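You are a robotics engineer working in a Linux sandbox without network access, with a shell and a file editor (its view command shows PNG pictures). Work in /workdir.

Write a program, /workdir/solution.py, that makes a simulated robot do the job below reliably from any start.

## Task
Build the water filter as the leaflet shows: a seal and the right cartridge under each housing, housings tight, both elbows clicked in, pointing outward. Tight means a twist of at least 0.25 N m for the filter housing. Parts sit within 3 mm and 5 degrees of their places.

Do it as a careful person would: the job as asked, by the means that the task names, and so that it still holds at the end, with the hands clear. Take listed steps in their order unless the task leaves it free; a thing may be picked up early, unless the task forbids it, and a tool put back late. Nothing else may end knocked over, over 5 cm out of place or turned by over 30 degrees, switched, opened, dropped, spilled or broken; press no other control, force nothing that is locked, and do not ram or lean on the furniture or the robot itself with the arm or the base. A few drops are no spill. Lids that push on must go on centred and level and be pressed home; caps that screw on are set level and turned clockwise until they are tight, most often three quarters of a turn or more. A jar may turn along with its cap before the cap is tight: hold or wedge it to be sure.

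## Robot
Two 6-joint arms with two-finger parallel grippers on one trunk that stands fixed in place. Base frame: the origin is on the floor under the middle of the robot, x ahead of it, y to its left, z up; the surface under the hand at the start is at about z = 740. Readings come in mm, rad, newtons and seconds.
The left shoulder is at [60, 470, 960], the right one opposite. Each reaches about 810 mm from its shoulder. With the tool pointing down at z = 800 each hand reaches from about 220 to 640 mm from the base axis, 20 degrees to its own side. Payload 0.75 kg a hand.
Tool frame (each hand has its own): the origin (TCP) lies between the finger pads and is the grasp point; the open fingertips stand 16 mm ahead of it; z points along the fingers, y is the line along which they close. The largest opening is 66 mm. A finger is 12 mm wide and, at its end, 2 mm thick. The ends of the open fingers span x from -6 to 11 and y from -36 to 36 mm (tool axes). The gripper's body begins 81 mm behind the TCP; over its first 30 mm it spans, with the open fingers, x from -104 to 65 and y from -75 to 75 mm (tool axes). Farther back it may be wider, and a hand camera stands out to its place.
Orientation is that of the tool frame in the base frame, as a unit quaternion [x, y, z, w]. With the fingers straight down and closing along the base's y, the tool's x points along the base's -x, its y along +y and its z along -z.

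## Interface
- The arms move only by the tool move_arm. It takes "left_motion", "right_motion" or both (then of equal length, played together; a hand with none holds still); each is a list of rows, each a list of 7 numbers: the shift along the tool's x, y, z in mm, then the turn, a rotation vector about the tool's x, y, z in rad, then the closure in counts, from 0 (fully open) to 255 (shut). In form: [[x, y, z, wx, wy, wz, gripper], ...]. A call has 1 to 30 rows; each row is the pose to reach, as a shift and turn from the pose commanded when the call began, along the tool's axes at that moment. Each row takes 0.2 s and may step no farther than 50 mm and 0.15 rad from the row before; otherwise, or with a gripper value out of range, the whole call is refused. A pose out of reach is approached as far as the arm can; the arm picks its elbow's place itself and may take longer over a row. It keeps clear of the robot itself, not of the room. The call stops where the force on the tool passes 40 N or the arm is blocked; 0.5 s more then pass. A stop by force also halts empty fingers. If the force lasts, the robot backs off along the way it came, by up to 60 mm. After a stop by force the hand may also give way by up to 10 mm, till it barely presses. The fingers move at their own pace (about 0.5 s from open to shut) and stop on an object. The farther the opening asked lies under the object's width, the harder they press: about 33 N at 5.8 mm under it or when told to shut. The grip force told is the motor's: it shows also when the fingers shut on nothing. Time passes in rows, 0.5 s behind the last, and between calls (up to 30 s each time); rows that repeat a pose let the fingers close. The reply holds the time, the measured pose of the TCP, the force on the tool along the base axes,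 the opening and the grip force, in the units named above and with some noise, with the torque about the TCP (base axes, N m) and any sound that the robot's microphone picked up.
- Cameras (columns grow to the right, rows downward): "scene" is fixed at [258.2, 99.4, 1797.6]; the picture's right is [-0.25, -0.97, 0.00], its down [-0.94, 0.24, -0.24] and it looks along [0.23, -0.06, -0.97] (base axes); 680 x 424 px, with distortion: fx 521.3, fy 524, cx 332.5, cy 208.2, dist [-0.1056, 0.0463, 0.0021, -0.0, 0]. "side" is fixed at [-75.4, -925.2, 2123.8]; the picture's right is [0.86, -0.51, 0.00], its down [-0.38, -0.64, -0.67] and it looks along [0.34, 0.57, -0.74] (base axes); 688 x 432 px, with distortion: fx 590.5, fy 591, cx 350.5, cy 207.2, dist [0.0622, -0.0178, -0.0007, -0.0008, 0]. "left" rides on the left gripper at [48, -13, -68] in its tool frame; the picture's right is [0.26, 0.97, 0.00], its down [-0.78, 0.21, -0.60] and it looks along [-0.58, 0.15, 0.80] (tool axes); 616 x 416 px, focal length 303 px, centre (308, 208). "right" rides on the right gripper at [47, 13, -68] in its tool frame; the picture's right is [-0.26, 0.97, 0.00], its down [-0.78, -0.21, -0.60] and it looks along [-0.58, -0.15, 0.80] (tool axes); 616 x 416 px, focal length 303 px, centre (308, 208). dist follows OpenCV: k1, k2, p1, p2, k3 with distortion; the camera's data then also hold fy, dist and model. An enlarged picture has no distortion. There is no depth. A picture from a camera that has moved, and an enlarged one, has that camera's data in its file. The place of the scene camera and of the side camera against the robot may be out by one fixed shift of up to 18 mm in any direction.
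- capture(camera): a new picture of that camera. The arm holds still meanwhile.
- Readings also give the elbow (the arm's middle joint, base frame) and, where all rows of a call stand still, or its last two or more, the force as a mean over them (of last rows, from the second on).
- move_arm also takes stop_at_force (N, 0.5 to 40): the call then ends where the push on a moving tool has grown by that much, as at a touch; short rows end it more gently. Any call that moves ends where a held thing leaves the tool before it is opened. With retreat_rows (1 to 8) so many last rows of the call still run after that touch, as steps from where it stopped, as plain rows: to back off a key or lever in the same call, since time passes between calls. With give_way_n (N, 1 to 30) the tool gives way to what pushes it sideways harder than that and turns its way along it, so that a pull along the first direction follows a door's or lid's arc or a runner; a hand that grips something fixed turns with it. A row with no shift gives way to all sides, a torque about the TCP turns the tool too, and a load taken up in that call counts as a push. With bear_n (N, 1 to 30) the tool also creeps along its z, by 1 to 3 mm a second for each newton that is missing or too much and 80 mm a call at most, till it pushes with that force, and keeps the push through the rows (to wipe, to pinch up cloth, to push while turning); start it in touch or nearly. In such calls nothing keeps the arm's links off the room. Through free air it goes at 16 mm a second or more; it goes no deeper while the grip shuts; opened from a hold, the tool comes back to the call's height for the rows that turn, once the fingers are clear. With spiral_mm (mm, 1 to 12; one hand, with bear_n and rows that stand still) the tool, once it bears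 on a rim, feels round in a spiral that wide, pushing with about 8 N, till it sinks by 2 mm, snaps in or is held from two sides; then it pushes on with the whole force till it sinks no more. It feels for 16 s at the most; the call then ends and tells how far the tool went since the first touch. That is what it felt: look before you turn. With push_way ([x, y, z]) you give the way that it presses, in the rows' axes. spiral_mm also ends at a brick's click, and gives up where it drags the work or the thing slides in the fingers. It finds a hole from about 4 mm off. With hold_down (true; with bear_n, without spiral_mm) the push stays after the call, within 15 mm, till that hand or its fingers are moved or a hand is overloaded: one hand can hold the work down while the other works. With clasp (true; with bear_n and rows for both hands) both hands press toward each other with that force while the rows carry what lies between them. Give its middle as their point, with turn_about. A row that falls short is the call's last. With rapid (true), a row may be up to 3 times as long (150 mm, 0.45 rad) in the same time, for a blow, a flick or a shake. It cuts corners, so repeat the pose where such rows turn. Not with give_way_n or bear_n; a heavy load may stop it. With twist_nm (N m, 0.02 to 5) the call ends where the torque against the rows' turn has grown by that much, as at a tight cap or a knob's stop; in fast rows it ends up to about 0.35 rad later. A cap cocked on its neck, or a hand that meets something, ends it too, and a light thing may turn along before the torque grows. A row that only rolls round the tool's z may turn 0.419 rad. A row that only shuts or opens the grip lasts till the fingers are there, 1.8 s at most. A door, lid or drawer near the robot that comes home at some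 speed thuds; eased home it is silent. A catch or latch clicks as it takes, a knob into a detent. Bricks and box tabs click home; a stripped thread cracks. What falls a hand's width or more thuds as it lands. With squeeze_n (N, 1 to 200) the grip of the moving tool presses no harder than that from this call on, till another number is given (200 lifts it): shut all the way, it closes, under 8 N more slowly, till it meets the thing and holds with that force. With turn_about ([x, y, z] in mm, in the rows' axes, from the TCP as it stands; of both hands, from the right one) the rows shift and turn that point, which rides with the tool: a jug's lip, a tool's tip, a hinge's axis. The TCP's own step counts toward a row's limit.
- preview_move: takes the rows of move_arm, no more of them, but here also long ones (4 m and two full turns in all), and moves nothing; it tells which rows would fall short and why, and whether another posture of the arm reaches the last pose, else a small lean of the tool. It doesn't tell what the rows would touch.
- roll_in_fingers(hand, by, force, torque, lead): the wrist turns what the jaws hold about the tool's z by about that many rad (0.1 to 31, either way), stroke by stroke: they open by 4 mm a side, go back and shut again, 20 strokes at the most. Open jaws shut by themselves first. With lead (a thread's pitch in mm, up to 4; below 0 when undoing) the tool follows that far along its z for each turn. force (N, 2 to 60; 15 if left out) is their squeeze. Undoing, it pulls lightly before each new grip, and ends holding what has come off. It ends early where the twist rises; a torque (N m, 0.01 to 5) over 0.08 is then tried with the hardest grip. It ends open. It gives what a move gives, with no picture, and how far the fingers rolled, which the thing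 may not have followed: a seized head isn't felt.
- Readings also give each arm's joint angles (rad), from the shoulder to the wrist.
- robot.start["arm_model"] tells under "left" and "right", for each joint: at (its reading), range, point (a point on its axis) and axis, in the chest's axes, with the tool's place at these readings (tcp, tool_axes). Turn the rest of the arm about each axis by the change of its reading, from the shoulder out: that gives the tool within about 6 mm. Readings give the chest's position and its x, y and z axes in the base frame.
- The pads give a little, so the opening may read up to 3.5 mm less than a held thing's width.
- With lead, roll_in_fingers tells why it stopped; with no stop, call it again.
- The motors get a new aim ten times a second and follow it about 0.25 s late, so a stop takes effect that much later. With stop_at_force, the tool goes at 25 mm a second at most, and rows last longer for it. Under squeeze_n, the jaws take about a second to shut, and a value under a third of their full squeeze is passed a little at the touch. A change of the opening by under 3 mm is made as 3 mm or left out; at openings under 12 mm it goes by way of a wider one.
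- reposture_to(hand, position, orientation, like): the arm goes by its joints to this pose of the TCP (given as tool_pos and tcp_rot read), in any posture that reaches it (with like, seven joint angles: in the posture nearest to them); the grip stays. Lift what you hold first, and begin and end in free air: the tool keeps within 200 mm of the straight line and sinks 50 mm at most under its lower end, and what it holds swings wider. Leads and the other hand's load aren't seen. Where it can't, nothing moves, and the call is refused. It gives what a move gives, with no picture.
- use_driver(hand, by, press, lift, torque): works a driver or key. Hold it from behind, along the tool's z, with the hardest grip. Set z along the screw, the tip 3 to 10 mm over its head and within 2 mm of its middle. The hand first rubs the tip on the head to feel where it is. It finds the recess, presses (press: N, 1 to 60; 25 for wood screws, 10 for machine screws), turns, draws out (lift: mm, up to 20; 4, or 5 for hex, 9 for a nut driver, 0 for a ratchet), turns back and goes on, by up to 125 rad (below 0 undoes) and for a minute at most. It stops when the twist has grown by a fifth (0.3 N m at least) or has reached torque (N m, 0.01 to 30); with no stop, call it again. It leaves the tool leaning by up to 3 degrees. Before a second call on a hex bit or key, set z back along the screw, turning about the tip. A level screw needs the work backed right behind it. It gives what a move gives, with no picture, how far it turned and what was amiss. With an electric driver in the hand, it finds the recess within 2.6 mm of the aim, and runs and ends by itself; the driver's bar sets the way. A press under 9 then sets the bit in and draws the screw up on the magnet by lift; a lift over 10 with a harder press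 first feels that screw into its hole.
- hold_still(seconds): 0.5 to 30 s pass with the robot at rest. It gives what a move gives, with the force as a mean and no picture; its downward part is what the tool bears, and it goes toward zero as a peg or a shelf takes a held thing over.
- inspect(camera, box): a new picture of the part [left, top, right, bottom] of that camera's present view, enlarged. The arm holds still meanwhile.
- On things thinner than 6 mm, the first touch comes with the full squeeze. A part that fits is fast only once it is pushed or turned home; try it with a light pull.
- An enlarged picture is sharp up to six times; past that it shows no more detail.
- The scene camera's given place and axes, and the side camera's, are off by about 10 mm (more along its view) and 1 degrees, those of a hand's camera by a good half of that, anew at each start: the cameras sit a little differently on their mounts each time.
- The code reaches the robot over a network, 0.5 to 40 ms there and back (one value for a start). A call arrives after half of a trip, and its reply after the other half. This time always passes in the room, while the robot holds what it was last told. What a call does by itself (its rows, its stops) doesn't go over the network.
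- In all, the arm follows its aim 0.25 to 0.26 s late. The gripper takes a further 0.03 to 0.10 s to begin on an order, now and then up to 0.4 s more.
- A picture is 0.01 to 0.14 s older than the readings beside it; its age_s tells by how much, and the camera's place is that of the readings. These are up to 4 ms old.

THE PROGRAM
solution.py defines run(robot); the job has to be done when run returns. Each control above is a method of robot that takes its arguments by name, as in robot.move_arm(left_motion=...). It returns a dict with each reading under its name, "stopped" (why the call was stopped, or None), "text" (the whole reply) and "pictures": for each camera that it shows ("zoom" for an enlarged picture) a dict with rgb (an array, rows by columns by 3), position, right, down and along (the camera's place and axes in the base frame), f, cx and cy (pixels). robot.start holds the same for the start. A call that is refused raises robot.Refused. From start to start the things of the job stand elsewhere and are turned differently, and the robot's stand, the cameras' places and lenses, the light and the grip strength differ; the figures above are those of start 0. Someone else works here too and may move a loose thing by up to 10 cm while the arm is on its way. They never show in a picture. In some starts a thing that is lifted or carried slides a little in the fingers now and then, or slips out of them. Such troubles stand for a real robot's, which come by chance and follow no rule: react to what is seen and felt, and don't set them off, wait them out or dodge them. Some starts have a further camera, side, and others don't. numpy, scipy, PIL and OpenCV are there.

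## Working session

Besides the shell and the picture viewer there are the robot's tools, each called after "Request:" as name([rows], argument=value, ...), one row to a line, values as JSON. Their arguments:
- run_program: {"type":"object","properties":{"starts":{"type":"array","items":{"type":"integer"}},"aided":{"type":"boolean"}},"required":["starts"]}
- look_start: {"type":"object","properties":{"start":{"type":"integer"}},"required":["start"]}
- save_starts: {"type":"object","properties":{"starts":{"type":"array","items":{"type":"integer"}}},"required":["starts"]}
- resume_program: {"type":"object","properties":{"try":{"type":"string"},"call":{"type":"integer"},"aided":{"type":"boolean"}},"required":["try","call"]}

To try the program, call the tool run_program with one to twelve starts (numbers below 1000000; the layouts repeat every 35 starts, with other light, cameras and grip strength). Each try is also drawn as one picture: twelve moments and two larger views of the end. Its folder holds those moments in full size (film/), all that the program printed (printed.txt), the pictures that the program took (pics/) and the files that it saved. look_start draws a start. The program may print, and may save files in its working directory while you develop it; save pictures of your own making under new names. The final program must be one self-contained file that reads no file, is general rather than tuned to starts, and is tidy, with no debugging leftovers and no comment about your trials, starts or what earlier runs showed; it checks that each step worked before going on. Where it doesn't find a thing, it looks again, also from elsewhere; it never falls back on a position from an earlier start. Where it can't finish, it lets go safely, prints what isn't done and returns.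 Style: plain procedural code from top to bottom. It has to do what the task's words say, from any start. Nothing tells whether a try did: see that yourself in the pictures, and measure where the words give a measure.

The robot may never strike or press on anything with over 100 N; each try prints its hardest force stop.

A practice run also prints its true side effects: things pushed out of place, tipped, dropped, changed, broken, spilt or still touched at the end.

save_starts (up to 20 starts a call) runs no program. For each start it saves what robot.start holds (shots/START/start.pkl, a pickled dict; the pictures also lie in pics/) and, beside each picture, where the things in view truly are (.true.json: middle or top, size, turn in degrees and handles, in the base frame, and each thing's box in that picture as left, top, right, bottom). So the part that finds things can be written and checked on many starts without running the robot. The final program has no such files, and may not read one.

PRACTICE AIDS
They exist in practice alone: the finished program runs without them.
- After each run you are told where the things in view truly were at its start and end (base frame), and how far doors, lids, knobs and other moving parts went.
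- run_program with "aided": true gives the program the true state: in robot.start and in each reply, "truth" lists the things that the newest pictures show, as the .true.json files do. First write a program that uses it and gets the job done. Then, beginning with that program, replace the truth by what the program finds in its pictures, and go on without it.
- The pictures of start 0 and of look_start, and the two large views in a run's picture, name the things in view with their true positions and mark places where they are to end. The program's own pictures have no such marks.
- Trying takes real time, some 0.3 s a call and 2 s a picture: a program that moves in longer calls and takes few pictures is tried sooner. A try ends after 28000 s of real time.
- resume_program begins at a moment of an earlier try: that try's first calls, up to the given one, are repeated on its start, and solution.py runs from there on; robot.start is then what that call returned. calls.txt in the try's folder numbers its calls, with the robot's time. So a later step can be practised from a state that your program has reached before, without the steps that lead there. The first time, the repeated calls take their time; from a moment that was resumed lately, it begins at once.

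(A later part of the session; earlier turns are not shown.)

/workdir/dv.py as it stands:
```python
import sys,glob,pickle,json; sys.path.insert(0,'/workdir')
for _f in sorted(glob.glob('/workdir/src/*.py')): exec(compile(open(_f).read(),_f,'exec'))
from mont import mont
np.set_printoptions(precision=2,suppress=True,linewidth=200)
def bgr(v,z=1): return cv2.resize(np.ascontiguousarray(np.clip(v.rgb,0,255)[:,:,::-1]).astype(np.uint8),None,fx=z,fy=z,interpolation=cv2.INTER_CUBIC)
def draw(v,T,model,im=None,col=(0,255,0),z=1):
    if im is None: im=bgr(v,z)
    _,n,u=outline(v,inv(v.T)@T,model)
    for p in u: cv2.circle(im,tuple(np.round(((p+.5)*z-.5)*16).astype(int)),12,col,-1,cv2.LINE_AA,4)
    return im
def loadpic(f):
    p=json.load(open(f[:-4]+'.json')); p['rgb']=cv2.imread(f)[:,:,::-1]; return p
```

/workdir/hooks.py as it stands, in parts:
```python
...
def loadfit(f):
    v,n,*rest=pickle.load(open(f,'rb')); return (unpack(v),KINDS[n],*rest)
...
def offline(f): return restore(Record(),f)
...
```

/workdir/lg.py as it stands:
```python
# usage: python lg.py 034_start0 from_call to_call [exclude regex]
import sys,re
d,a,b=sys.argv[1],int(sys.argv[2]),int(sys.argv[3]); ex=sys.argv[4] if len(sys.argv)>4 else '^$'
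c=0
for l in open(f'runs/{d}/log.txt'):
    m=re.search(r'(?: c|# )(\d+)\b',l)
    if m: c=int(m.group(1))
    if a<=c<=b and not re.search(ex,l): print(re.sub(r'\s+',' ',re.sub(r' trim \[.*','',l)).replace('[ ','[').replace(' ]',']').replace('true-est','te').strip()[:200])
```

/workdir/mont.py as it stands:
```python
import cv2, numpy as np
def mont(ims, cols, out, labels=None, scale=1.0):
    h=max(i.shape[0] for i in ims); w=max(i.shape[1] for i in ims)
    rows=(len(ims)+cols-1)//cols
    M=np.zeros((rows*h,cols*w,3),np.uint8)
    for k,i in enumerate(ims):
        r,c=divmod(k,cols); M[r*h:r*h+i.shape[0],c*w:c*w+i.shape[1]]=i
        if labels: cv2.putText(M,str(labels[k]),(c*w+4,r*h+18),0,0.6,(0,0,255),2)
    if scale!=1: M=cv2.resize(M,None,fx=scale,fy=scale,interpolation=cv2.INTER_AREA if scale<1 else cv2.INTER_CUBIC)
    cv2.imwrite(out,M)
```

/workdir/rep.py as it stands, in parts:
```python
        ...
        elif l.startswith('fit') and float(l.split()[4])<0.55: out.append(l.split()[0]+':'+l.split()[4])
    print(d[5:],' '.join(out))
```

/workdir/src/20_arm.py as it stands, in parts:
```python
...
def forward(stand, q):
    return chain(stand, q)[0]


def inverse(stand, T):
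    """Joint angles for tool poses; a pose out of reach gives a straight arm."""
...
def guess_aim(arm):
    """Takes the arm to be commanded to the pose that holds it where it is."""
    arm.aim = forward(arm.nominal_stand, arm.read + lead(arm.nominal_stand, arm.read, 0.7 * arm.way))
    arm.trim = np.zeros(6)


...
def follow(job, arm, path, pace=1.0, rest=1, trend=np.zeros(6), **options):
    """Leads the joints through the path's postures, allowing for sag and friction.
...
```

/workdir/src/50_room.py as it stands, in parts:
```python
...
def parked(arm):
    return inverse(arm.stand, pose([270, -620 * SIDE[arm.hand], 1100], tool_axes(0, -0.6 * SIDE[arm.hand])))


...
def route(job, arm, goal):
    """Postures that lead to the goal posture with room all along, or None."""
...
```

```bash
cd /workdir && python - <<'E'
s=open('rep.py').read()
s=s.replace("    print(d[5:],' '.join(out))","    t=' '.join(out); print(d[5:],t if len(t)<1100 else t[:900]+' ...... '+t[-150:])")
open('rep.py','w').write(s)
E
python lg.py 042_start112 255 388 | cut -c1-330; grep -n "^ *37[6-9]\|^ *38[0]" runs/042_start112/calls.txt | cut -c1-400
```

```text
ATTEMPT housing at the outlet end try 1 c259 t418 real 691 waited 413
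plan c259 housing [641. 168. 768.] lean 91 left tilt 60 w 55.2 roll True cost 8.4 to [483. -136. 791.] final True
fit22 c261 look_at share 0.88 n 114 moved [-0.2 -0. 0.9] [-20.9 -11.9 -0.] lean 90.2 | te [-5.7 0.5 -0.3] tilt 90 yaw -118.0
glide c270 short -1.3 [0. -0.1 1.6 0. -0.3 0.1] F [-5.1 4.3 1.9]
shut c271 -> 55.5 28.7
pick c272 True
set_down c272 False
glide c281 short 0.6 [0.6 -0.1 -0.6 0.1 -0.2 0.1] F [-8.3 7.4 5.]
lower c281 True
set_down c281 True
put_aside c284 None
ATTEMPT housing at the outlet end try 2 c289 t462 real 738 waited 457
plan c289 housing [308. 60. 804.] lean 0 right tilt 10 w 55.2 roll False cost 1.5 to [483. -136. 791.] final True
fit23 c291 look_at share 0.82 n 102 moved [0.1 -0.1 0.2] [0.1 -0. -0.2] lean 0.1 | te [-4.2 0.1 0.7] tilt 0 yaw 19.0
glide c298 short 0.5 [0.3 -0.1 -0.5 0.1 -0.1 0.1] F [-5.3 -12. 0.7]
shut c299 -> 57.4 29.2
pick c300 True
look_out c302 left True [-165. 176. 95.]
fit24 c303 look_at_load share 0.92 n 106 moved [1.5 0.8 0.3] [-0.1 0.4 -7.6] lean 0.8 | te [-3.1 0.7 0.9] tilt 0 yaw -26.0
glide c307 short -0.7 [0.2 -0.4 0.7 0.1 -0.2 -0.2] F [13.1 9.6 2.4]
fit25 c308 look_at_load share 0.91 n 104 moved [0. -0.3 -0.2] [-0.1 -0.3 1.6] lean 0.3 | te [-3.1 0.9 0.9] tilt 0 yaw -26.0
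glide c316 short 1.1 [0.2 0.2 -1.1 0.1 -0.1 0.1] F [-0.4 0.2 2.]
fit26 c317 look_at_load share 0.93 n 100 moved [0.2 0.1 -0.2] [0.2 -0.4 -1.] lean 0.6 | te [-3.8 1. 0.] tilt 0 yaw -26.0
glide c323 short 4.9 [-0.3 0.3 -4.9 -0.3 0.2 0.] F [1.5 0.9 12.5] STALL clear 60.0
lower c323 True
set_down c323 True
stroke c324 66 of 66 False [2. -1.6 107.1] [-0.17, 0.28, 0.13] [-11.8, -10.6, 2.2]
plan_stroke ('right', 10, np.False_, 25)
glide c335 short 0.4 [-0.1 0.5 -0.4 -0.1 0.2 0.1] F [16.2 13.1 -0.1]
shut c336 -> 55.5 23.2
stroke c337 144 of 144 False [1.7 2.3 115.4] [-0.18, 0.26, 0.11] [12.4, 9.9, 0.8]
shut c340 -> 57.0 22.5
stroke c341 144 of 144 False [0.9 1. 115.1] [-0.09, 0.15, 0.09] [11.0, 7.4, -1.2]
shut c344 -> 57.4 22.5
stroke c345 143 of 144 False [0.7 1. 114.] [-0.12, 0.2, 0.13] [12.0, 7.2, -1.5]
shut c348 -> 57.4 22.9
stroke c349 144 of 144 False [1.2 1.2 113.2] [0.06, 0.28, 0.14] [11.3, 7.8, -1.9]
shut c352 -> 56.4 22.9
stroke c353 144 of 144 False [0.7 0.5 112.3] [0.23, 0.04, 0.15] [6.7, 4.0, -2.6]
shut c356 -> 56.4 23.1
stroke c357 143 of 144 False [0.9 0.7 111.2] [-0.12, 0.17, 0.17] [10.4, 8.6, -0.3]
shut c360 -> 57.0 23.0
stroke c361 143 of 144 False [0.7 1. 109.8] [0.01, -0.39, 0.11] [4.9, 2.1, -3.7]
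shut c364 -> 57.4 22.4
# 365 stopped in row 3 (right hand): the torque grew by the amount asked []
stroke c365 9 of 144 True [-1.3 -0.2 110.7] [0.19, -0.02, -0.14] [-9.3, -6.3, -5.3]
shut c368 -> 57.0 28.5
nip c373 0.84 [-0.1 1.8 -5.1 0.12 -0.14 -0.04]
screw_on c375 True
look_out c376 right True [92. -157. 109.]
fit27 c377 fit_at_seat share 0.91 n 117 moved [0.3 -0.3 0.5] [-0. -0.2 0.6] lean 0.2 | te [-3.7 1.2 -0.5] tilt 0 yaw -27.0
fasten c377 True
# 378 stopped in row 23 (right hand): the arm was blocked []
TRAVEL FAILED right [-0.98 1.27 0.02 0.45 2.21 -0.02] [-0.61 -0.32 1.78 -0.01 1.69 -0.02]
== state tf378 at call 378
# 379 ['right hand out of reach, approached as far as the arm can: row 1 (row 1: joint 2, 3, 5 at its end (1 is at the shoulder); short by 15.0 mm and 0.0 rad)']
# 380 ['right hand out of reach, approached as far as the arm can: row 1 (row 1: joint 2, 3, 5 at its end (1 is at the shoulder); short by 44.0 mm and 0.052 rad)']
TRAVEL FAILED right [-0.98 1.27 0.02 0.45 2.21 -0.02] [-0.61 -0.32 1.78 -0.01 1.69 -0.02]
== state tf380 at call 380
ATTEMPT housing at the middle try 1 c384 t682 real 969 waited 685
plan c384 housing [583. 256. 805.] lean 0 left tilt 40 w 55.2 roll False cost 0.9 to [484. -51. 791.] final True
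# 385 ['right hand out of reach, approached as far as the arm can: row 1 (row 1: joint 2, 3, 5 at its end (1 is at the shoulder); short by 43.0 mm and 0.052 rad)']
TRAVEL FAILED right [-0.98 1.27 0.02 0.45 2.21 -0.02] [-0.61 -0.32 1.78 -0.01 1.69 -0.02]
== state tf385 at call 385
# 386 ['right hand out of reach, approached as far as the arm can: row 1 (row 1: joint 2, 3, 5 at its end (1 is at the shoulder); short by 15.0 mm and 0.0 rad)']
# 387 ['right hand out of reach, approached as far as the arm can: row 1 (row 1: joint 2, 3, 5 at its end (1 is at the shoulder); short by 43.0 mm and 0.052 rad)']
TRAVEL FAILED right [-0.98 1.27 0.02 0.45 2.21 -0.02] [-0.61 -0.32 1.78 -0.01 1.69 -0.02]
== state tf387 at call 387
376:376 674.5 s move_arm
377:377 674.5 s inspect
378:378 680.2 s move_arm
379:379 680.9 s move_arm
380:380 681.6 s move_arm
```

View /workdir/runs/042_start112/film.png

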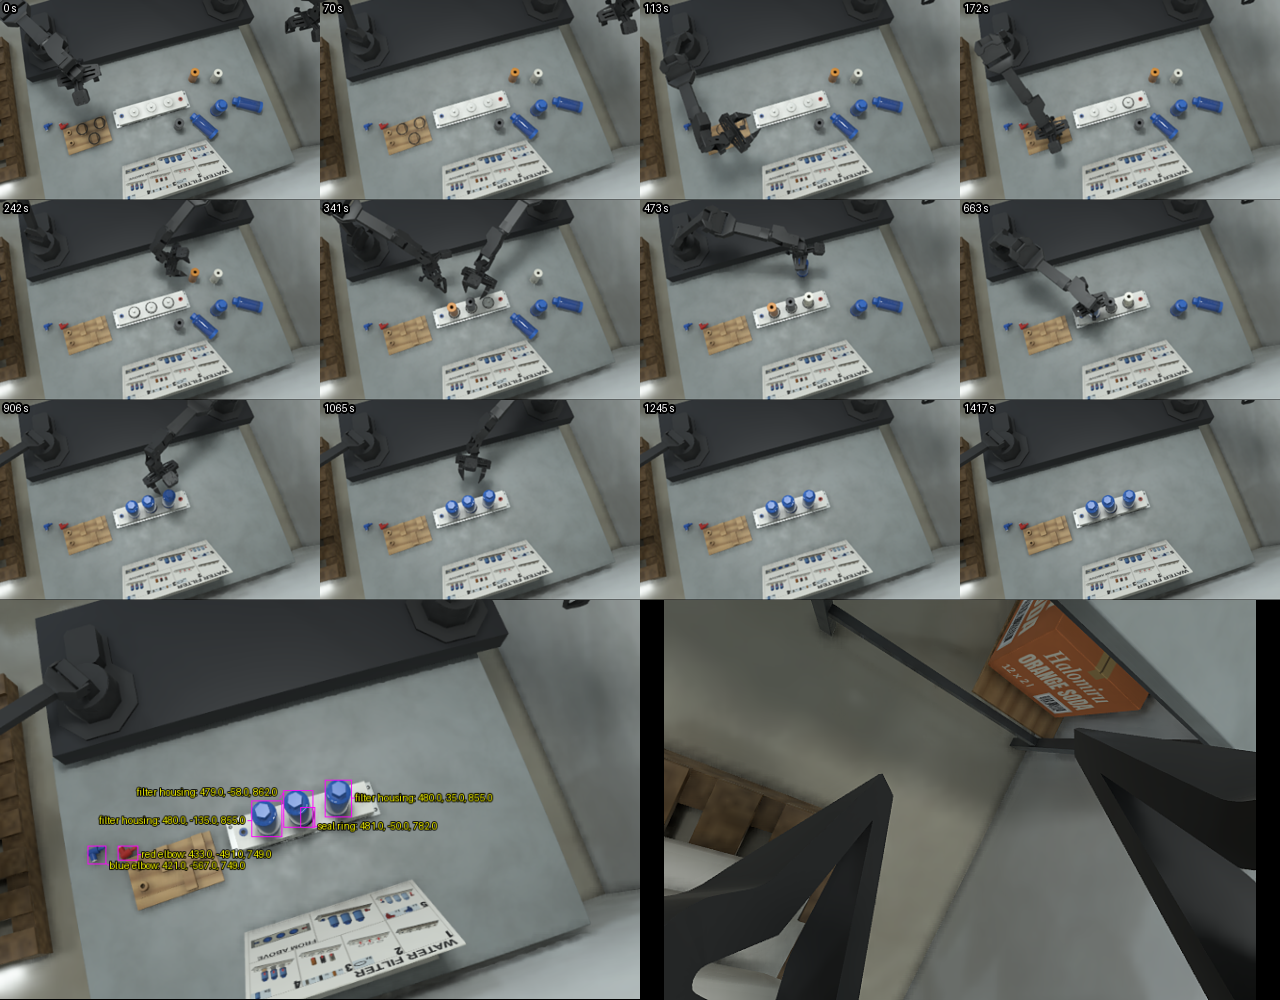

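```bash
cd /workdir && cat src/50_room.py src/90_main.py; ls runs/042_start112 | grep -v "^fit\|^state_tf\|^any" | tr '\n' ' '; head -c 600 runs/042_start112/calls.txt
```

```text
# ---------------------------------------------------------------- room for the arms

PAD = 3.0  # the pads' middle along the tool's x


def finger_section(z, opening, side):
    """Corners of a finger's cross section at the tool's z."""
    back = 16 - z
    xs = (max(-1.85 - 0.346 * back, -32), min(8.03 + 0.205 * back + 0.7 * max(back - 55, 0), 38))
    ys = (0.09 * back, min(1.5 + 0.418 * back, 31))
    return np.array([[x, side * (opening / 2 + y), z] for x in xs for y in ys])


def finger_model(opening):
    """The edges of the two fingers that stand out in their own camera's picture."""
    marks = []
    for side in (-1, 1):
        tip, root = finger_section(16, opening, side), finger_section(-27, opening, side)
        marks += [straight_marks(tip[0], root[0], [0, -side, 0], 36)[1:],
                  straight_marks(tip[3], root[3], [1, 0, 0], 36)[1:],
                  straight_marks(tip[0], tip[2], [0, -side, 0], 14)[1:-1]]
    return make_model("black", marks=np.concatenate(marks), contrast=0.1)


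def finger_points(opening):
    sections = [finger_section(z, opening, side) for side in (-1, 1) for z in (16, 8, -2, -14, -28, -44, -60, -76)]
    return np.concatenate([np.vstack([s, (s[1] + s[3]) / 2]) for s in sections])


GRIPPER_BALLS = np.array(
    [[x, y, -100, 21] for x in (-14, 18) for y in (-58, -29, 0, 29, 58)]
    + [[-50, 0, -108, 22], [-80, 0, -108, 30], [-90, 0, -135, 30], [35, 0, -100, 18],
       [0, 0, -135, 38], [0, 0, -170, 38], [0, 0, -200, 38]], float)


PLATFORM = block([-300, -700, 500], [190, 700, 848])    # what the arms stand on, with the room that they leave it


def arm_balls(arm, q):
    """Centres and radii of balls that cover the gripper's body, its camera and the arm's links."""
    T, elbow, wrist, _ = chain(arm.stand, q)
    balls = np.vstack([GRIPPER_BALLS] + [np.r_[apply(M, [0, 0, -11]), 20] for M in (arm.mount, arm.nominal_mount)])
    links = [wrist + t * (elbow - wrist) for t in np.linspace(0.15, 1, 7)]
    links += [elbow + t * (shoulder(arm) - elbow) for t in np.linspace(0.2, 0.8, 4)]
    centres = np.concatenate([apply(T, balls[:, :3]), np.stack(links, -2)], -2)
    return centres, np.r_[balls[:, 3], np.full(len(links), 45.0)]


def surface_points(kind):
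    """Points spread over a thing's blocks, in its own frame."""
    points = []
    for part in kind.blocks:
        levels = np.linspace(-part.half[2], part.half[2], int(part.half[2] / 15) + 2)
        rings = lathe(*[(part.half[0], z) for z in levels], n=8)
        points.append(apply(part.T, rings if part.is_round else cuboid(-part.half, part.half)))
    return np.concatenate(points)


def obstacles(job, but=()):
    """The blocks, in the base frame, of everything known that no hand holds."""
    held = [arm.held for arm in job.arms.values()]
    things = [t for t in job.fixtures + job.parts if t.T is not None and not any(t is left for left in [*but, *held])]
    return [PLATFORM] + [Record(T=thing.T @ part.T, half=part.half, is_round=part.is_round)
                         for thing in things for part in thing.kind.blocks]


def clearance(blocks, points, radii=0.0, table=True):
    """For each set of balls or points (..., n, 3), its least distance from the blocks and the table."""
    radii = np.broadcast_to(radii, points.shape[-2])
    sets = points.reshape((-1,) + points.shape[-2:]).astype(np.float32)
    least = np.minimum((sets[..., 2] - TABLE - radii).min(1) if table else np.full(len(sets), 60.0), 60)
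    low, high = (sets - radii[:, None]).min(1), (sets + radii[:, None]).max(1)
    for part in blocks:
        extent = np.abs(part.T[:3, :3]) @ part.half + 40
        near = ((low < part.T[:3, 3] + extent) & (high > part.T[:3, 3] - extent)).all(1) & (least > -5)
        if near.any():
            own = np.abs(apply(inv(part.T), sets[near]))
            if part.is_round:
                beyond = np.stack([np.hypot(own[..., 0], own[..., 1]) - part.half[0], own[..., 2] - part.half[2]], -1)
            else:
                beyond = own - part.half
            distance = norm(np.maximum(beyond, 0)) + np.minimum(beyond.max(-1), 0)
            least[near] = np.minimum(least[near], (distance - radii).min(1))
    return least.reshape(points.shape[:-2])


def room_for(job, thing, T):
    """How far a thing at pose T would be from all other things."""
    return clearance(obstacles(job, [thing]), apply(T, surface_points(thing.kind)), table=False)


def other_arm(job, arm):
    return next(other for other in job.arms.values() if other is not arm)


def arm_spheres(arm, q):
    """Balls that cover the whole arm with its fingers and its load."""
    centres, radii = arm_balls(arm, q)
    extra = np.array([[0, s * (arm.width / 2 + y), z, r] for s in (-1, 1)
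                      for y, z, r in ((2, 8, 10), (6, -12, 16), (12, -45, 28))], float)
    if arm.held:
        load = apply(arm.hold, surface_points(arm.held.kind))
        extra = np.vstack([extra, np.c_[load, np.zeros(len(load))]])
    return np.concatenate([centres, apply(forward(arm.stand, q), extra[:, :3])], -2), np.r_[radii, extra[:, 3]]


def apart(points, radii, arm, q):
    """For each set of balls, its least distance from an arm in a posture."""
    centres, their_radii = arm_spheres(arm, q)
    return (norm(points[..., None, :] - centres) - np.reshape(radii, (-1, 1)) - their_radii).min((-1, -2))


def travel_room(job, arm, q):
    """Clearance of the arm and its load in these postures."""
    own = finger_points(arm.width)
    if arm.held:
        own = np.vstack([own, apply(arm.hold, surface_points(arm.held.kind))])
    centres, radii = arm_balls(arm, q)
    points = np.concatenate([apply(forward(arm.stand, q), own), centres], -2)
    other = other_arm(job, arm)
    return np.minimum(clearance(obstacles(job), points, np.r_[np.zeros(len(own)), radii]),
                      apart(*arm_spheres(arm, q), other, joints(other)) - 15)


def parked(arm):
    return inverse(arm.stand, pose([270, -620 * SIDE[arm.hand], 1100], tool_axes(0, -0.6 * SIDE[arm.hand])))


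def withdrawn(arm, q, up, back):
    """The posture with the tool so far higher, and so far back along its own axis."""
    T = shifted(forward(arm.stand, q) @ pose([0, 0, -back]), up * UP)
    while inverse(arm.stand, T)[2] < JOINT_LOW[2]:
        T = shifted(T, 10 * unit(shoulder(arm) - T[:3, 3]))
    via = inverse(arm.stand, T)
    return via if slack(via) > 0 and np.abs(via - q)[3:].max() < 1 else q - [0, (up + back) / 500, 0, 0, 0, 0]


def route(job, arm, goal):
    """Postures that lead to the goal posture with room all along, or None."""
    start = joints(arm)
    steps = ((60, 0), (20, 70), (120, 0), (100, 70), (200, 0), (280, 0))
    outs, ins = ([[]] + [[withdrawn(arm, q, *step)] for step in steps] for q in (start, goal))
    ways = [outs[a] + ins[b] + [goal] for a, b in sorted(np.ndindex(len(outs), len(ins)), key=sum)]
    ways += [out + [parked(arm)] + into + [goal] for out, into in zip(outs, ins)]
    at_ends = travel_room(job, arm, np.array([start, goal]))
    best = (-np.inf, None)
    for way in ways:
        path = np.concatenate([np.linspace(a, b, int(np.abs(b - a) @ [25, 25, 20, 9, 9, 4]) + 2)
                               for a, b in zip([start] + way, way)])
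        places = forward(arm.stand, path)[:, :3, 3]
        gone = np.r_[0, np.cumsum(norm(np.diff(places, axis=0)) + 60 * np.abs(np.diff(path, axis=0)).max(1))]
        wanted, needed = (np.minimum(np.minimum(at_ends[0] + rate * gone, at_ends[1] + rate * (gone[-1] - gone)), most)
                          for rate, most in ((0.15, 37), (0.05, 22)))
        room = travel_room(job, arm, path)
        spare = (room - wanted).min()
        if spare > -2:
            return way
        if (room - needed).min() > -7:
            best = max(best, (spare, way), key=lambda item: item[0])
    return best[1]


def travel(job, arm, goal):
    """Takes the arm to a posture by a free way; tells whether it got there."""
    way = route(job, arm, goal)
    if way is None:
        return False
    arm.trim = np.zeros(6)
    if follow(job, arm, way, pace=0.7 if arm.held else 1.0, rest=2):
        return False
    if norm(difference(forward(arm.stand, goal), tool(arm))[:3]) > 8:
        guess_aim(arm)
    return True


# ---------------------------------------------------------------- the job

TRIES = 12      # for each step, stopovers included
AWKWARD = 28    # cost of a way, beyond which an elbow is first moved into the open


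def list_steps(job):
    """The leaflet's steps in their order; the manifold's y axis points to its red inlet."""
    def step(stage, kind, y, z, place, turn=0.0):
        return Record(stage=stage, kind=kind, seat=job.manifold.T @ pose([0, y, z], spin(2, turn)), part=None, tries=0,
                      name=f"{kind.name} at the {place}")
    stations = [(-PITCH, "outlet end"), (0, "middle"), (PITCH, "inlet end")]
    return ([step(0, SEAL, y, 0, place) for y, place in stations[::-1]]
            + [step(1, kind, y, BOSS, place) for kind, (y, place) in zip(CARTRIDGES[::-1], stations)]
            + [step(2, HOUSING, y, THREAD_END, place) for y, place in stations]
            + [step(3, ELBOWS[0], PORT, COLLAR, "inlet", np.pi / 2),
               step(3, ELBOWS[1], -PORT, COLLAR, "outlet", -np.pi / 2)])


def goal_of(step):
    """Where the fingers let go of the step's part."""
    if step.kind is SEAL:
        return make_goal(shifted(step.seat, (BOSS + 2.5) * UP), (30, 0), 1, 4)
    if step.kind is HOUSING:
        return make_goal(shifted(step.seat, (THREAD_START - THREAD_END) * UP), (130, 112, 10, -5), 3, 3.5)
    if step.kind in ELBOWS:
        return make_goal(shifted(step.seat, 5 * UP), (34, 21, 14, 0), 2, 5, aimed=True)
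    return make_goal(step.seat, (56, 26, -2), 2, 13)


def is_on(part, step):
    return part.kind is step.kind and is_at(part, step.seat)


def carry(job, part, leg):
    """Takes a part along one leg of its way; tells whether it was let go at the end of the whole way."""
    arm = leg.arm
    part.failed.append(leg)
    if not pick(job, part, leg):
        return False
    if not set_down(job, arm, leg.goal):
        put_aside(job, arm)
        return False
    part.failed.pop()
    if leg.goal.final and part.kind is HOUSING:
        part.T = leg.goal.T
        stroke(job, arm, part, 12)
    let_go(job, arm)
    if part.T is not None and not leg.goal.final and not look_at(job, arm, part):
        study(job, part, middle(part))
    return leg.goal.final


def fasten(job, part, step):
    """Finishes the step for a part that is on its seat; tells whether it is then as it should be."""
    if part.kind in ELBOWS:
        return click_in(job, part, step.seat, goal_of(step))
    tight = part.kind is not HOUSING or screw_on(job, part)
    home = look_at_seat(job, part, step.seat) and is_home(part, step.seat) and tight
    part.fast = home and part.kind is HOUSING
    return home


def find_again(job, part, step):
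    """Looks for a lost part where the scene camera had the best hint of it, on its seat, and then all over."""
    if not (part.hint is not None and study(job, part, part.hint) or look_at_seat(job, part, step.seat)):
        look_around(job, [part])


def attempt(job, steps, step):
    """One try at a step: finds a part for it, moves that part on and, once it is there, fastens it."""
    spare = [p for p in job.parts if p.kind is step.kind and not any(p is s.part for s in steps)]
    for part in spare:
        if is_on(part, step) and fasten(job, part, step):
            step.part = part
            return
    free = [p for p in spare if p.T is not None and not any(is_on(p, s) for s in steps if s is not step)]
    if not free:
        lost = [p for p in spare if p.T is None]
        if lost:
            find_again(job, lost[0], step)
        return
    in_the_way = [p for p in free if norm(middle(p)[:2] - step.seat[:2, 3]) < 35]
    for part in sorted(in_the_way or free, key=lambda p: (len(p.failed) // 2, norm(middle(p) - job.manifold.T[:3, 3]))):
        if part.kind in ELBOWS and not part.studied and room_for(job, part, part.T) < 18:
            if not study(job, part, middle(part)):
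                return
        leg = None if is_on(part, step) and part.kind is HOUSING else plan(job, part, goal_of(step))
        if part.kind in ELBOWS and not is_on(part, step) and (leg is None or leg.cost > AWKWARD):
            leg = plan_shift(job, part) or leg
        if leg is None and not part.studied and not is_on(part, step):
            study(job, part, middle(part))
        if leg is not None:
            if carry(job, part, leg):
                if part.T is None or part.kind is HOUSING:
                    part.T = goal_of(step).T
                step.part = part if fasten(job, part, step) else None
            return


def next_step(steps):
    """The step to try now; a later stage waits till the earlier ones are complete."""
    for step in steps:
        if step.part is not None and step.part.T is None:
            step.part = None
    todo = [s for s in steps if s.part is None]
    ready = [s for s in todo if s.stage == todo[0].stage and s.tries < TRIES]
    return min(ready, key=lambda s: s.tries // 4, default=None)


def set_up(job):
    """Clears the view, finds the things and calibrates both arms; tells whether all that worked."""
    for arm in job.arms.values():
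        follow(job, arm, [joints(arm) - [0, 0.25, 0, 0, 0, 0], parked(arm)])
    for _ in range(3):
        view = table_view(job)
        if find_manifold(job, view):
            search(job, view, WORK_AREA.mean(0), np.ptp(WORK_AREA, axis=0)[:2] / 2)
            return all(calibrate_arm(job, arm) and park(job, arm) for arm in job.arms.values())
    return False


def run(robot):
    job = make_job(robot)
    if not set_up(job):
        print("Nothing is built: the manifold could not be measured.")
        return
    steps = list_steps(job)
    while True:
        survey(job)
        step = next_step(steps)
        if step is None:
            break
        step.tries += 1
        attempt(job, steps, step)
    missing = [step.name for step in steps if step.part is None]
    print("Not done: " + "; ".join(missing) if missing else "The filter is built.")
calls.txt film film.png log.txt pics printed.txt solution.py start.pkl state_a102.pkl state_a133.pkl state_a176.pkl state_a217.pkl state_a259.pkl state_a289.pkl state_a384.pkl state_a41.pkl state_a459.pkl state_a475.pkl state_a491.pkl state_a507.pkl state_a631.pkl state_a647.pkl state_a708.pkl state_a73.pkl state_a750.pkl state_a792.pkl state_a834.pkl state_a876.pkl state_a918.pkl sv01.jpg sv01.pkl sv02.jpg sv02.pkl sv03.jpg sv03.pkl sv04.jpg sv04.pkl sv05.jpg sv05.pkl sv06.jpg sv06.pkl sv07.jpg sv07.pkl sv08.jpg sv08.pkl trace.pkl 1 2.6 s move_arm
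2 5.9 s move_arm
3 6.0 s inspect
4 6.0 s inspect
5 6.0 s inspect
6 6.0 s inspect
7 40.9 s move_arm
8 41.0 s capture
9 44.3 s move_arm
10 44.3 s capture
11 48.8 s move_arm
12 48.8 s capture
13 54.1 s move_arm
14 54.1 s capture
15 58.7 s move_arm
16 58.7 s capture
17 63.2 s move_arm
18 63.2 s capture
19 69.6 s move_arm
20 71.9 s move_arm
21 76.1 s move_arm
22 76.1 s capture
23 79.5 s move_arm
24 79.5 s capture
25 85.9 s move_arm
26 87.6 s move_arm
27 87.6 s capture
28 94.2 s move_arm
29 95.7 s move_arm
30 95.7 s capture
31 100.6 s move_arm
32 100.6 s capture
33 107.0 s move_arm
```

```bash
cd /workdir && cat > d1.py <<'E'
from hooks import *
job=offline('runs/042_start112/state_tf378.pkl'); arm=job.arms['right']
print('now',arm.read,arm.offsets,arm.wrench)
v,*_=loadfit('runs/042_start112/fit027.pkl')
print(v.T, v.f)
import json,glob
print(sorted(glob.glob('runs/042_start112/pics/37*')))
E
python d1.py; cat src/35_pictures.py; sed -n 1,140p src/60_calibration.py | grep -n "def viewpoints" -A22; grep -n "def park" -A8 src/*.py
```

```text
now [-0.97  1.26  0.02  0.42  2.21 -0.02] [-0.02  0.01  0.    0.04 -0.01 -0.  ] [-4.1   4.7  -1.8   0.02  0.12  0.01]
[[  -0.89    0.22   -0.41  575.92]
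 [  -0.29    0.43    0.86 -292.86]
 [   0.36    0.88   -0.31  961.29]
 [   0.      0.      0.      1.  ]] [486.1 486.1]
[]


# ---------------------------------------------------------------- taking pictures

TABLE = 740.0
WORK_AREA = cuboid([200, -700, TABLE], [860, 700, TABLE + 60])


def enlarge(job, camera, box, T=None):
    """An enlarged view of a box (left, top, right, bottom) of a camera's picture."""
    height, width = job.robot.start["pictures"][camera]["rgb"].shape[:2]
    box = np.clip(np.round(box), 0, [width, height, width, height]).astype(int)
    return as_view(job.robot.inspect(camera=camera, box=box.tolist())["pictures"]["zoom"], T)


def table_view(job):
    """The work area as the scene camera sees it, stitched from enlarged pictures."""
    whole = as_view(job.robot.start["pictures"]["scene"], job.scene)
    size = np.array(whole.rgb.shape[1::-1])
    corners = np.clip(project(whole, WORK_AREA), 0, size)
    low, span = corners.min(0), np.ptp(corners, axis=0)
    scale = norm(whole.T[:3, 3] - WORK_AREA.mean(0)) / whole.f[0] / 1.35
    counts = np.ceil(span * scale / size - 0.15).astype(int)
    tile = span / counts
    tiles = [enlarge(job, "scene", np.r_[low + tile * k - 8, low + tile * k + tile + 8], whole.T)
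             for k in np.ndindex(*counts)]
    f = whole.f[0] * scale
    first = np.min([-t.centre / t.f for t in tiles], 0) * f
    last = np.max([(t.rgb.shape[1::-1] - t.centre) / t.f for t in tiles], 0) * f
    rgb = np.empty(tuple((last - first).astype(int)[::-1]) + (3,), np.float32)
    rgb[:] = np.median(tiles[0].rgb, (0, 1))
    for t in tiles:
        warp = np.c_[np.diag(f / t.f), -t.centre * f / t.f - first]
        cv2.warpAffine(t.rgb, warp, rgb.shape[1::-1], rgb, cv2.INTER_LINEAR, cv2.BORDER_TRANSPARENT)
    return Record(T=whole.T, f=np.array([f, f]), centre=-first, dist=None, rgb=rgb, channels={}, hidden=None)
105:def viewpoints(job, arm, target, distances, tilts, room=30, over=0.38):
106-    """Reachable postures in which the hand camera has the target so far over the picture's middle."""
107-    toward = heading(target - shoulder(arm))
108-    R = np.array([tool_axes(tilt, toward + swing, roll) for tilt in tilts for swing in np.linspace(-1.2, 1.2, 7)
109-                  for roll in fan(4)])
110-    ahead = arm.mount[:3, :3] @ unit([0, -over, 1])
111-    T = np.concatenate([pose(target - R @ (arm.mount[:3, 3] + d * ahead), R) for d in distances])
112-    q = inverse(arm.stand, T)
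113-    q = q[slack(q) > 0.1]
114-    return q[travel_room(job, arm, q) > room] if len(q) else q
115-
116-
117-def calibrate_arm(job, arm, count=6):
118-    """Looks at the manifold from postures as unlike each other as can be."""
119-    taken = []
120-    for _ in range(2 * count):
121-        seen = sum(s.hand == arm.hand for s in job.sightings)
122-        if seen >= count:
123-            break
124-        target = apply(job.manifold.T, [0, -30 * SIDE[arm.hand], 0])
125-        if seen:
126-            q = viewpoints(job, arm, target, (200, 260, 320), (0.15, 0.5, 0.85))
127-        else:
src/50_room.py:127:def parked(arm):
src/50_room.py-128-    return inverse(arm.stand, pose([270, -620 * SIDE[arm.hand], 1100], tool_axes(0, -0.6 * SIDE[arm.hand])))
src/50_room.py-129-
src/50_room.py-130-
src/50_room.py-131-def withdrawn(arm, q, up, back):
src/50_room.py-132-    """The posture with the tool so far higher, and so far back along its own axis."""
src/50_room.py-133-    T = shifted(forward(arm.stand, q) @ pose([0, 0, -back]), up * UP)
src/50_room.py-134-    while inverse(arm.stand, T)[2] < JOINT_LOW[2]:
src/50_room.py-135-        T = shifted(T, 10 * unit(shoulder(arm) - T[:3, 3]))
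--
src/65_survey.py:25:def park(job, arm):
src/65_survey.py-26-    """Takes an arm out of the way; tells whether it got there."""
src/65_survey.py-27-    if np.abs(joints(arm) - parked(arm)).max() < 0.15 or travel(job, arm, parked(arm)):
src/65_survey.py-28-        return True
src/65_survey.py-29-    follow(job, arm, [withdrawn(arm, joints(arm), 30, 40)], pace=0.4)
src/65_survey.py-30-    return travel(job, arm, parked(arm))
src/65_survey.py-31-
src/65_survey.py-32-
src/65_survey.py-33-def find_manifold(job, view):
```

```bash
cd /workdir && cat > d1.py <<'E'
from hooks import *
import dv
job=offline('runs/042_start112/state_tf378.pkl'); arm=job.arms['right']
v,*_=loadfit('runs/042_start112/fit027.pkl')
q=inverse(arm.stand,v.T@inv(arm.mount)); print('q',q, 'offs',arm.offsets)
arm.read=q-arm.offsets; guess_aim(arm)
way=route(job,arm,parked(arm)); print(np.array(way))
def send(job,arm,aims,**k):
    for i,T in enumerate(aims):
        o=inverse(arm.nominal_stand,T); print(i+1,o,T[:3,3].round())
    arm.aim=aims[-1]; return False
dv.send=send
follow(job,arm,way,pace=1,rest=2)
print(forward(arm.nominal_stand,np.array([-0.97,1.26,0.02,0.42,2.21,-0.02])))
E
python d1.py; ls runs/042_start112/pics | sed -n 1,400p | tr '\n' ' ' | cut -c1-1500; ls runs/042_start112/film
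```

```text
q [ 0.28  1.1   0.34  0.66  2.02 -1.55] offs [-0.02  0.01  0.    0.04 -0.01 -0.  ]
[[-0.61 -0.32  1.78 -0.01  1.69 -0.02]]
1 [ 0.26  0.99  0.4   0.6   2.01 -1.48] [ 539. -240.  965.]
2 [ 0.21  0.92  0.47  0.56  1.99 -1.41] [ 545. -265.  980.]
3 [ 0.17  0.86  0.54  0.53  1.98 -1.33] [ 548. -292.  994.]
4 [ 0.13  0.79  0.61  0.5   1.96 -1.26] [ 548. -318. 1007.]
5 [ 0.08  0.72  0.68  0.47  1.95 -1.19] [ 546. -345. 1020.]
6 [ 0.04  0.66  0.74  0.44  1.93 -1.11] [ 542. -371. 1032.]
7 [-0.    0.59  0.81  0.4   1.91 -1.04] [ 535. -397. 1044.]
8 [-0.04  0.52  0.88  0.37  1.9  -0.97] [ 526. -422. 1055.]
9 [-0.09  0.46  0.95  0.34  1.88 -0.89] [ 514. -446. 1065.]
10 [-0.13  0.39  1.02  0.31  1.87 -0.82] [ 501. -469. 1074.]
11 [-0.17  0.32  1.09  0.28  1.85 -0.75] [ 485. -491. 1082.]
12 [-0.22  0.26  1.16  0.24  1.84 -0.67] [ 468. -512. 1089.]
13 [-0.26  0.19  1.22  0.21  1.82 -0.6 ] [ 450. -531. 1095.]
14 [-0.3   0.12  1.29  0.18  1.8  -0.52] [ 429. -548. 1100.]
15 [-0.34  0.06  1.36  0.15  1.79 -0.45] [ 408. -564. 1104.]
16 [-0.39 -0.01  1.43  0.12  1.77 -0.38] [ 386. -578. 1107.]
17 [-0.43 -0.08  1.5   0.09  1.76 -0.3 ] [ 363. -591. 1109.]
18 [-0.47 -0.14  1.57  0.05  1.74 -0.23] [ 339. -601. 1110.]
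19 [-0.52 -0.21  1.64  0.02  1.73 -0.16] [ 315. -610. 1110.]
20 [-0.56 -0.28  1.7  -0.01  1.71 -0.08] [ 290. -617. 1108.]
21 [-0.6  -0.34  1.77 -0.04  1.7  -0.01] [ 266. -622. 1105.]
22 [-0.6  -0.34  1.77 -0.04  1.7  -0.01] [ 266. -622. 1105.]
23 [-0.6  -0.34  1.77 -0.04  1.7  -0.01] [ 266. -622. 1105.]
[[  -0.74    0.67    0.07  407.34]
 [   0.61    0.62    0.48 -861.21]
 [   0.28    0.4    -0.87  906.67]
 [   0.      0.      0.      1.  ]]
000_left.json 000_left.png 000_right.json 000_right.png 000_scene.json 000_scene.png 000_side.json 000_side.png 004_zoom.json 004_zoom.png 005_zoom.json 005_zoom.png 006_zoom.json 006_zoom.png 007_zoom.json 007_zoom.png 010_left.json 010_left.png 012_left.json 012_left.png 015_left.json 015_left.png 018_left.json 018_left.png 020_left.json 020_left.png 023_left.json 023_left.png 029_right.json 029_right.png 031_right.json 031_right.png 035_right.json 035_right.png 039_right.json 039_right.png 042_right.json 042_right.png 048_right.json 048_right.png 050_zoom.json 050_zoom.png 051_zoom.json 051_zoom.png 052_zoom.json 052_zoom.png 053_zoom.json 053_zoom.png 056_right.json 056_right.png 072_right.json 072_right.png 084_zoom.json 084_zoom.png 087_zoom.json 087_zoom.png 088_zoom.json 088_zoom.png 089_zoom.json 089_zoom.png 090_zoom.json 090_zoom.png 092_right.json 092_right.png 1013_zoom.json 1013_zoom.png 1014_zoom.json 1014_zoom.png 1015_zoom.json 1015_zoom.png 1016_zoom.json 1016_zoom.png 105_right.json 105_right.png 117_zoom.json 117_zoom.png 119_zoom.json 119_zoom.png 120_zoom.json 120_zoom.png 121_zoom.json 121_zoom.png 122_zoom.json 122_zoom.png 125_right.json 125_right.png 139_right.json 139_right.png 151_zoom.json 151_zoom.png 153_zoom.json 153_zoom.png 154_zoom.json 154_zoom.png 155_zoom.json 155_zoom.png 156_zoom.json 156_zoom.png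 159_left.json 159_left.png 173_zoom.json 173_zoom.png 180_zoom.json 180_zoom.png 196_zoom.json 196_zoom.png 200_zoom.json 200_zoom.png 201_zo
00_0s.png
01_70s.png
02_113s.png
03_172s.png
04_242s.png
05_341s.png
06_473s.png
07_663s.png
08_906s.png
09_1065s.png
10_1245s.png
11_1417s.png
```

```bash
cd /workdir && python lg.py 042_start123 345 374 | cut -c1-260; echo ------; python lg.py 042_start156 425 504 | cut -c1-200; echo -----;  python lg.py 042_start29 305 385 | cut -c1-200
```

```text
shut c345 -> 56.6 19.5
stroke c346 138 of 138 False [0.8 -0.5 112.2] [0.08, 0.03, 0.15] [-9.8, -15.3, -0.9]
shut c349 -> 57.0 19.9
stroke c350 138 of 138 False [1.7 -0.7 111.5] [0.21, -0.29, 0.18] [-10.8, -16.0, 0.1]
shut c353 -> 57.3 19.5
stroke c354 138 of 138 False [1.1 -0.8 111.2] [0.11, -0.13, 0.18] [-9.9, -14.5, -0.3]
shut c357 -> 55.7 22.5
# 358 stopped in row 17 (right hand): the torque grew by the amount asked []
stroke c358 86 of 138 True [4.2 2. 109.8] [-0.21, 0.05, -0.44] [8.3, 10.7, 2.2]
shut c361 -> 56.4 33.0
nip c363 0.77 [20.9 15.9 0.6 -0.25 0.7 0.37]
# 365 stopped in row 5 (right hand): the force on the tool passed its limit at 40 N (the readings are from after the stop) []
screw_on c365 True
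# 366 stopped in row 3 (right hand): the force on the tool passed its limit at 46 N (the readings are from after the stop) []
TRAVEL FAILED right [0.64 0.88 0.76 0.48 1.42 -1.47] [0.42 0.78 1.02 0.71 1.39 -1.74]
== state tf366 at call 366
look_out c367 right True [-18. -184. 76.]
fit28 c368 fit_at_seat share 0.91 n 126 moved [0.1 -0.1 0.2] [-0.2 0.1 2.] lean 0.2 | te [4.1 2.1 -0.2] tilt 0 yaw -165.0
fasten c368 True
ATTEMPT housing at the middle try 1 c373 t654 real 963 waited 677
plan c373 housing [571. 351. 805.] lean 0 left tilt 20 w 55.2 roll False cost 0.2 to [476. 48. 791.] final True
------
glide c428 short -2.9 [0.2 -0.4 3.3 -0.5 -0.2 -0.2] F [2.8 -3.1 -2.8]
shut c429 -> 56.4 20.0
stroke c430 120 of 120 False [0.2 0.5 112.4] [0.06, 0.05, 0.23] [-18.1, 13.1, -4.1]
shut c433 -> 54.5 22.0
# 434 stopped in row 21 (left hand): the held thing left the tool []
stroke c434 121 of 120 True [-0.3 -3.4 144.4] [0.24, 0.07, -0.23] [12.6, -10.2, 4.2]
shut c437 -> 55.4 32.8
nip c445 0.24 [9.5 -14.9 -0.2 0.05 -0.12 0.09]
shut c448 -> 57.4 19.6
stroke c449 120 of 120 False [0.8 1.5 109.6] [0.12, -0.01, 0.2] [-13.9, 9.8, 1.3]
shut c452 -> 57.4 19.6
stroke c453 120 of 120 False [0.7 0.4 109.] [0.01, 0.0, 0.17] [-15.2, 12.0, 1.9]
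shut c456 -> 57.4 19.8
stroke c457 120 of 120 False [0.9 0.7 108.5] [-0.22, -0.18, 0.17] [-15.1, 11.9, 1.2]
shut c460 -> 57.4 19.9
stroke c461 119 of 120 False [0.9 1.4 107.8] [0.0, 0.38, 0.2] [-12.6, 9.9, 0.9]
shut c464 -> 57.4 19.8
stroke c465 120 of 120 False [0.8 0.4 106.5] [-0.15, -0.28, 0.18] [-14.1, 10.3, 0.3]
shut c468 -> 57.1 19.2
stroke c469 120 of 120 False [0.9 1.2 105.9] [-0.05, -0.08, 0.19] [-15.5, 12.0, 1.2]
shut c472 -> 57.1 19.3
# 473 stopped in row 13 (left hand): the torque grew by the amount asked []
stroke c473 72 of 120 True [1.4 -1.3 103.9] [-0.03, 0.26, -0.57] [2.4, -1.1, 1.0]
shut c476 -> 57.1 32.9
nip c484 0.57 [8.9 -11.6 -3.2 -0.05 -0.04 -0.13]
shut c487 -> 57.1 33.1
nip c495 0.59 [2.7 -3.6 -5. -0.01 -0.23 -0.13]
screw_on c497 True
look_out c498 left True [-176. 53. 77.]
fit33 c499 fit_at_seat share 0.86 n 118 moved [0.2 0. -0.2] [0.4 0.3 42.4] lean 0.5 | te [2.5 -1.1 0.2] tilt 0 yaw -105.0
fasten c499 True
ATTEMPT housing at the inlet end try 1 c504 t927 real 1227 waited 935
plan c504 housing [548. 408. 805.] lean 0 left tilt 20 w 55.2 roll False cost 0.2 to [477. 86. 791.] final True
-----
glide c309 short 0.4 [0.1 0.4 -0.4 0.3 0.1 0.1] F [-4.1 9. -1.5]
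fit27 c310 look_at_load share 1.00 n 102 moved [0.4 0.4 0.1] [0.2 0.1 -0.3] lean 0.1 | te [8.2 -6.6 -0.5] tilt 0 yaw -165.0
glide c320 short -0.2 [0. -0.2 0.2 -0.2 0.1 0.] F [-6.9 15.6 -0.3]
fit28 c321 look_at_load share 0.90 n 91 moved [0.7 0.5 0.9] [0.5 -0.4 5.6] lean 0.9 | te [8.6 -8.3 -0.7] tilt 0 yaw -165.0
glide c328 short 6.5 [-0.3 1.4 -6.5 0.4 0.6 -0.1] F [2. -7.4 8.4] STALL clear 60.0
lower c328 True
set_down c328 True
stroke c329 48 of 66 False [0.5 0.2 102.5] [0.46, -0.25, 0.08] [4.6, -8.1, -1.9]
plan_stroke ('left', 25, np.False_, 23)
glide c340 short 1.7 [1.2 1.5 -1.1 0.5 0. 0.] F [0.9 -2. 3.7]
shut c341 -> 57.3 23.6
stroke c342 130 of 132 True [3.3 1.2 114.5] [-0.07, -0.12, 0.44] [-8.4, 2.9, -5.6]
shut c345 -> 57.4 30.2
nip c353 0.23 [4.3 -3.3 -4.3 0.1 -0.2 -0.03]
shut c356 -> 55.6 23.4
stroke c357 130 of 132 True [2.6 0.7 114.9] [0.01, -0.08, 0.39] [-2.7, -3.2, -1.8]
shut c360 -> 57.3 30.4
nip c368 0.25 [14.1 -17.2 0.3 0.47 0.1 0.06]
shut c371 -> 55.6 24.1
stroke c372 130 of 132 False [3.5 2. 113.3] [0.27, 0.28, 0.28] [0.6, -5.2, -2.6]
shut c375 -> 57.4 23.3
stroke c376 130 of 132 True [2.9 1.6 111.3] [-0.07, -0.02, 0.45] [-7.5, 0.4, -4.7]
shut c379 -> 56.2 29.6
```

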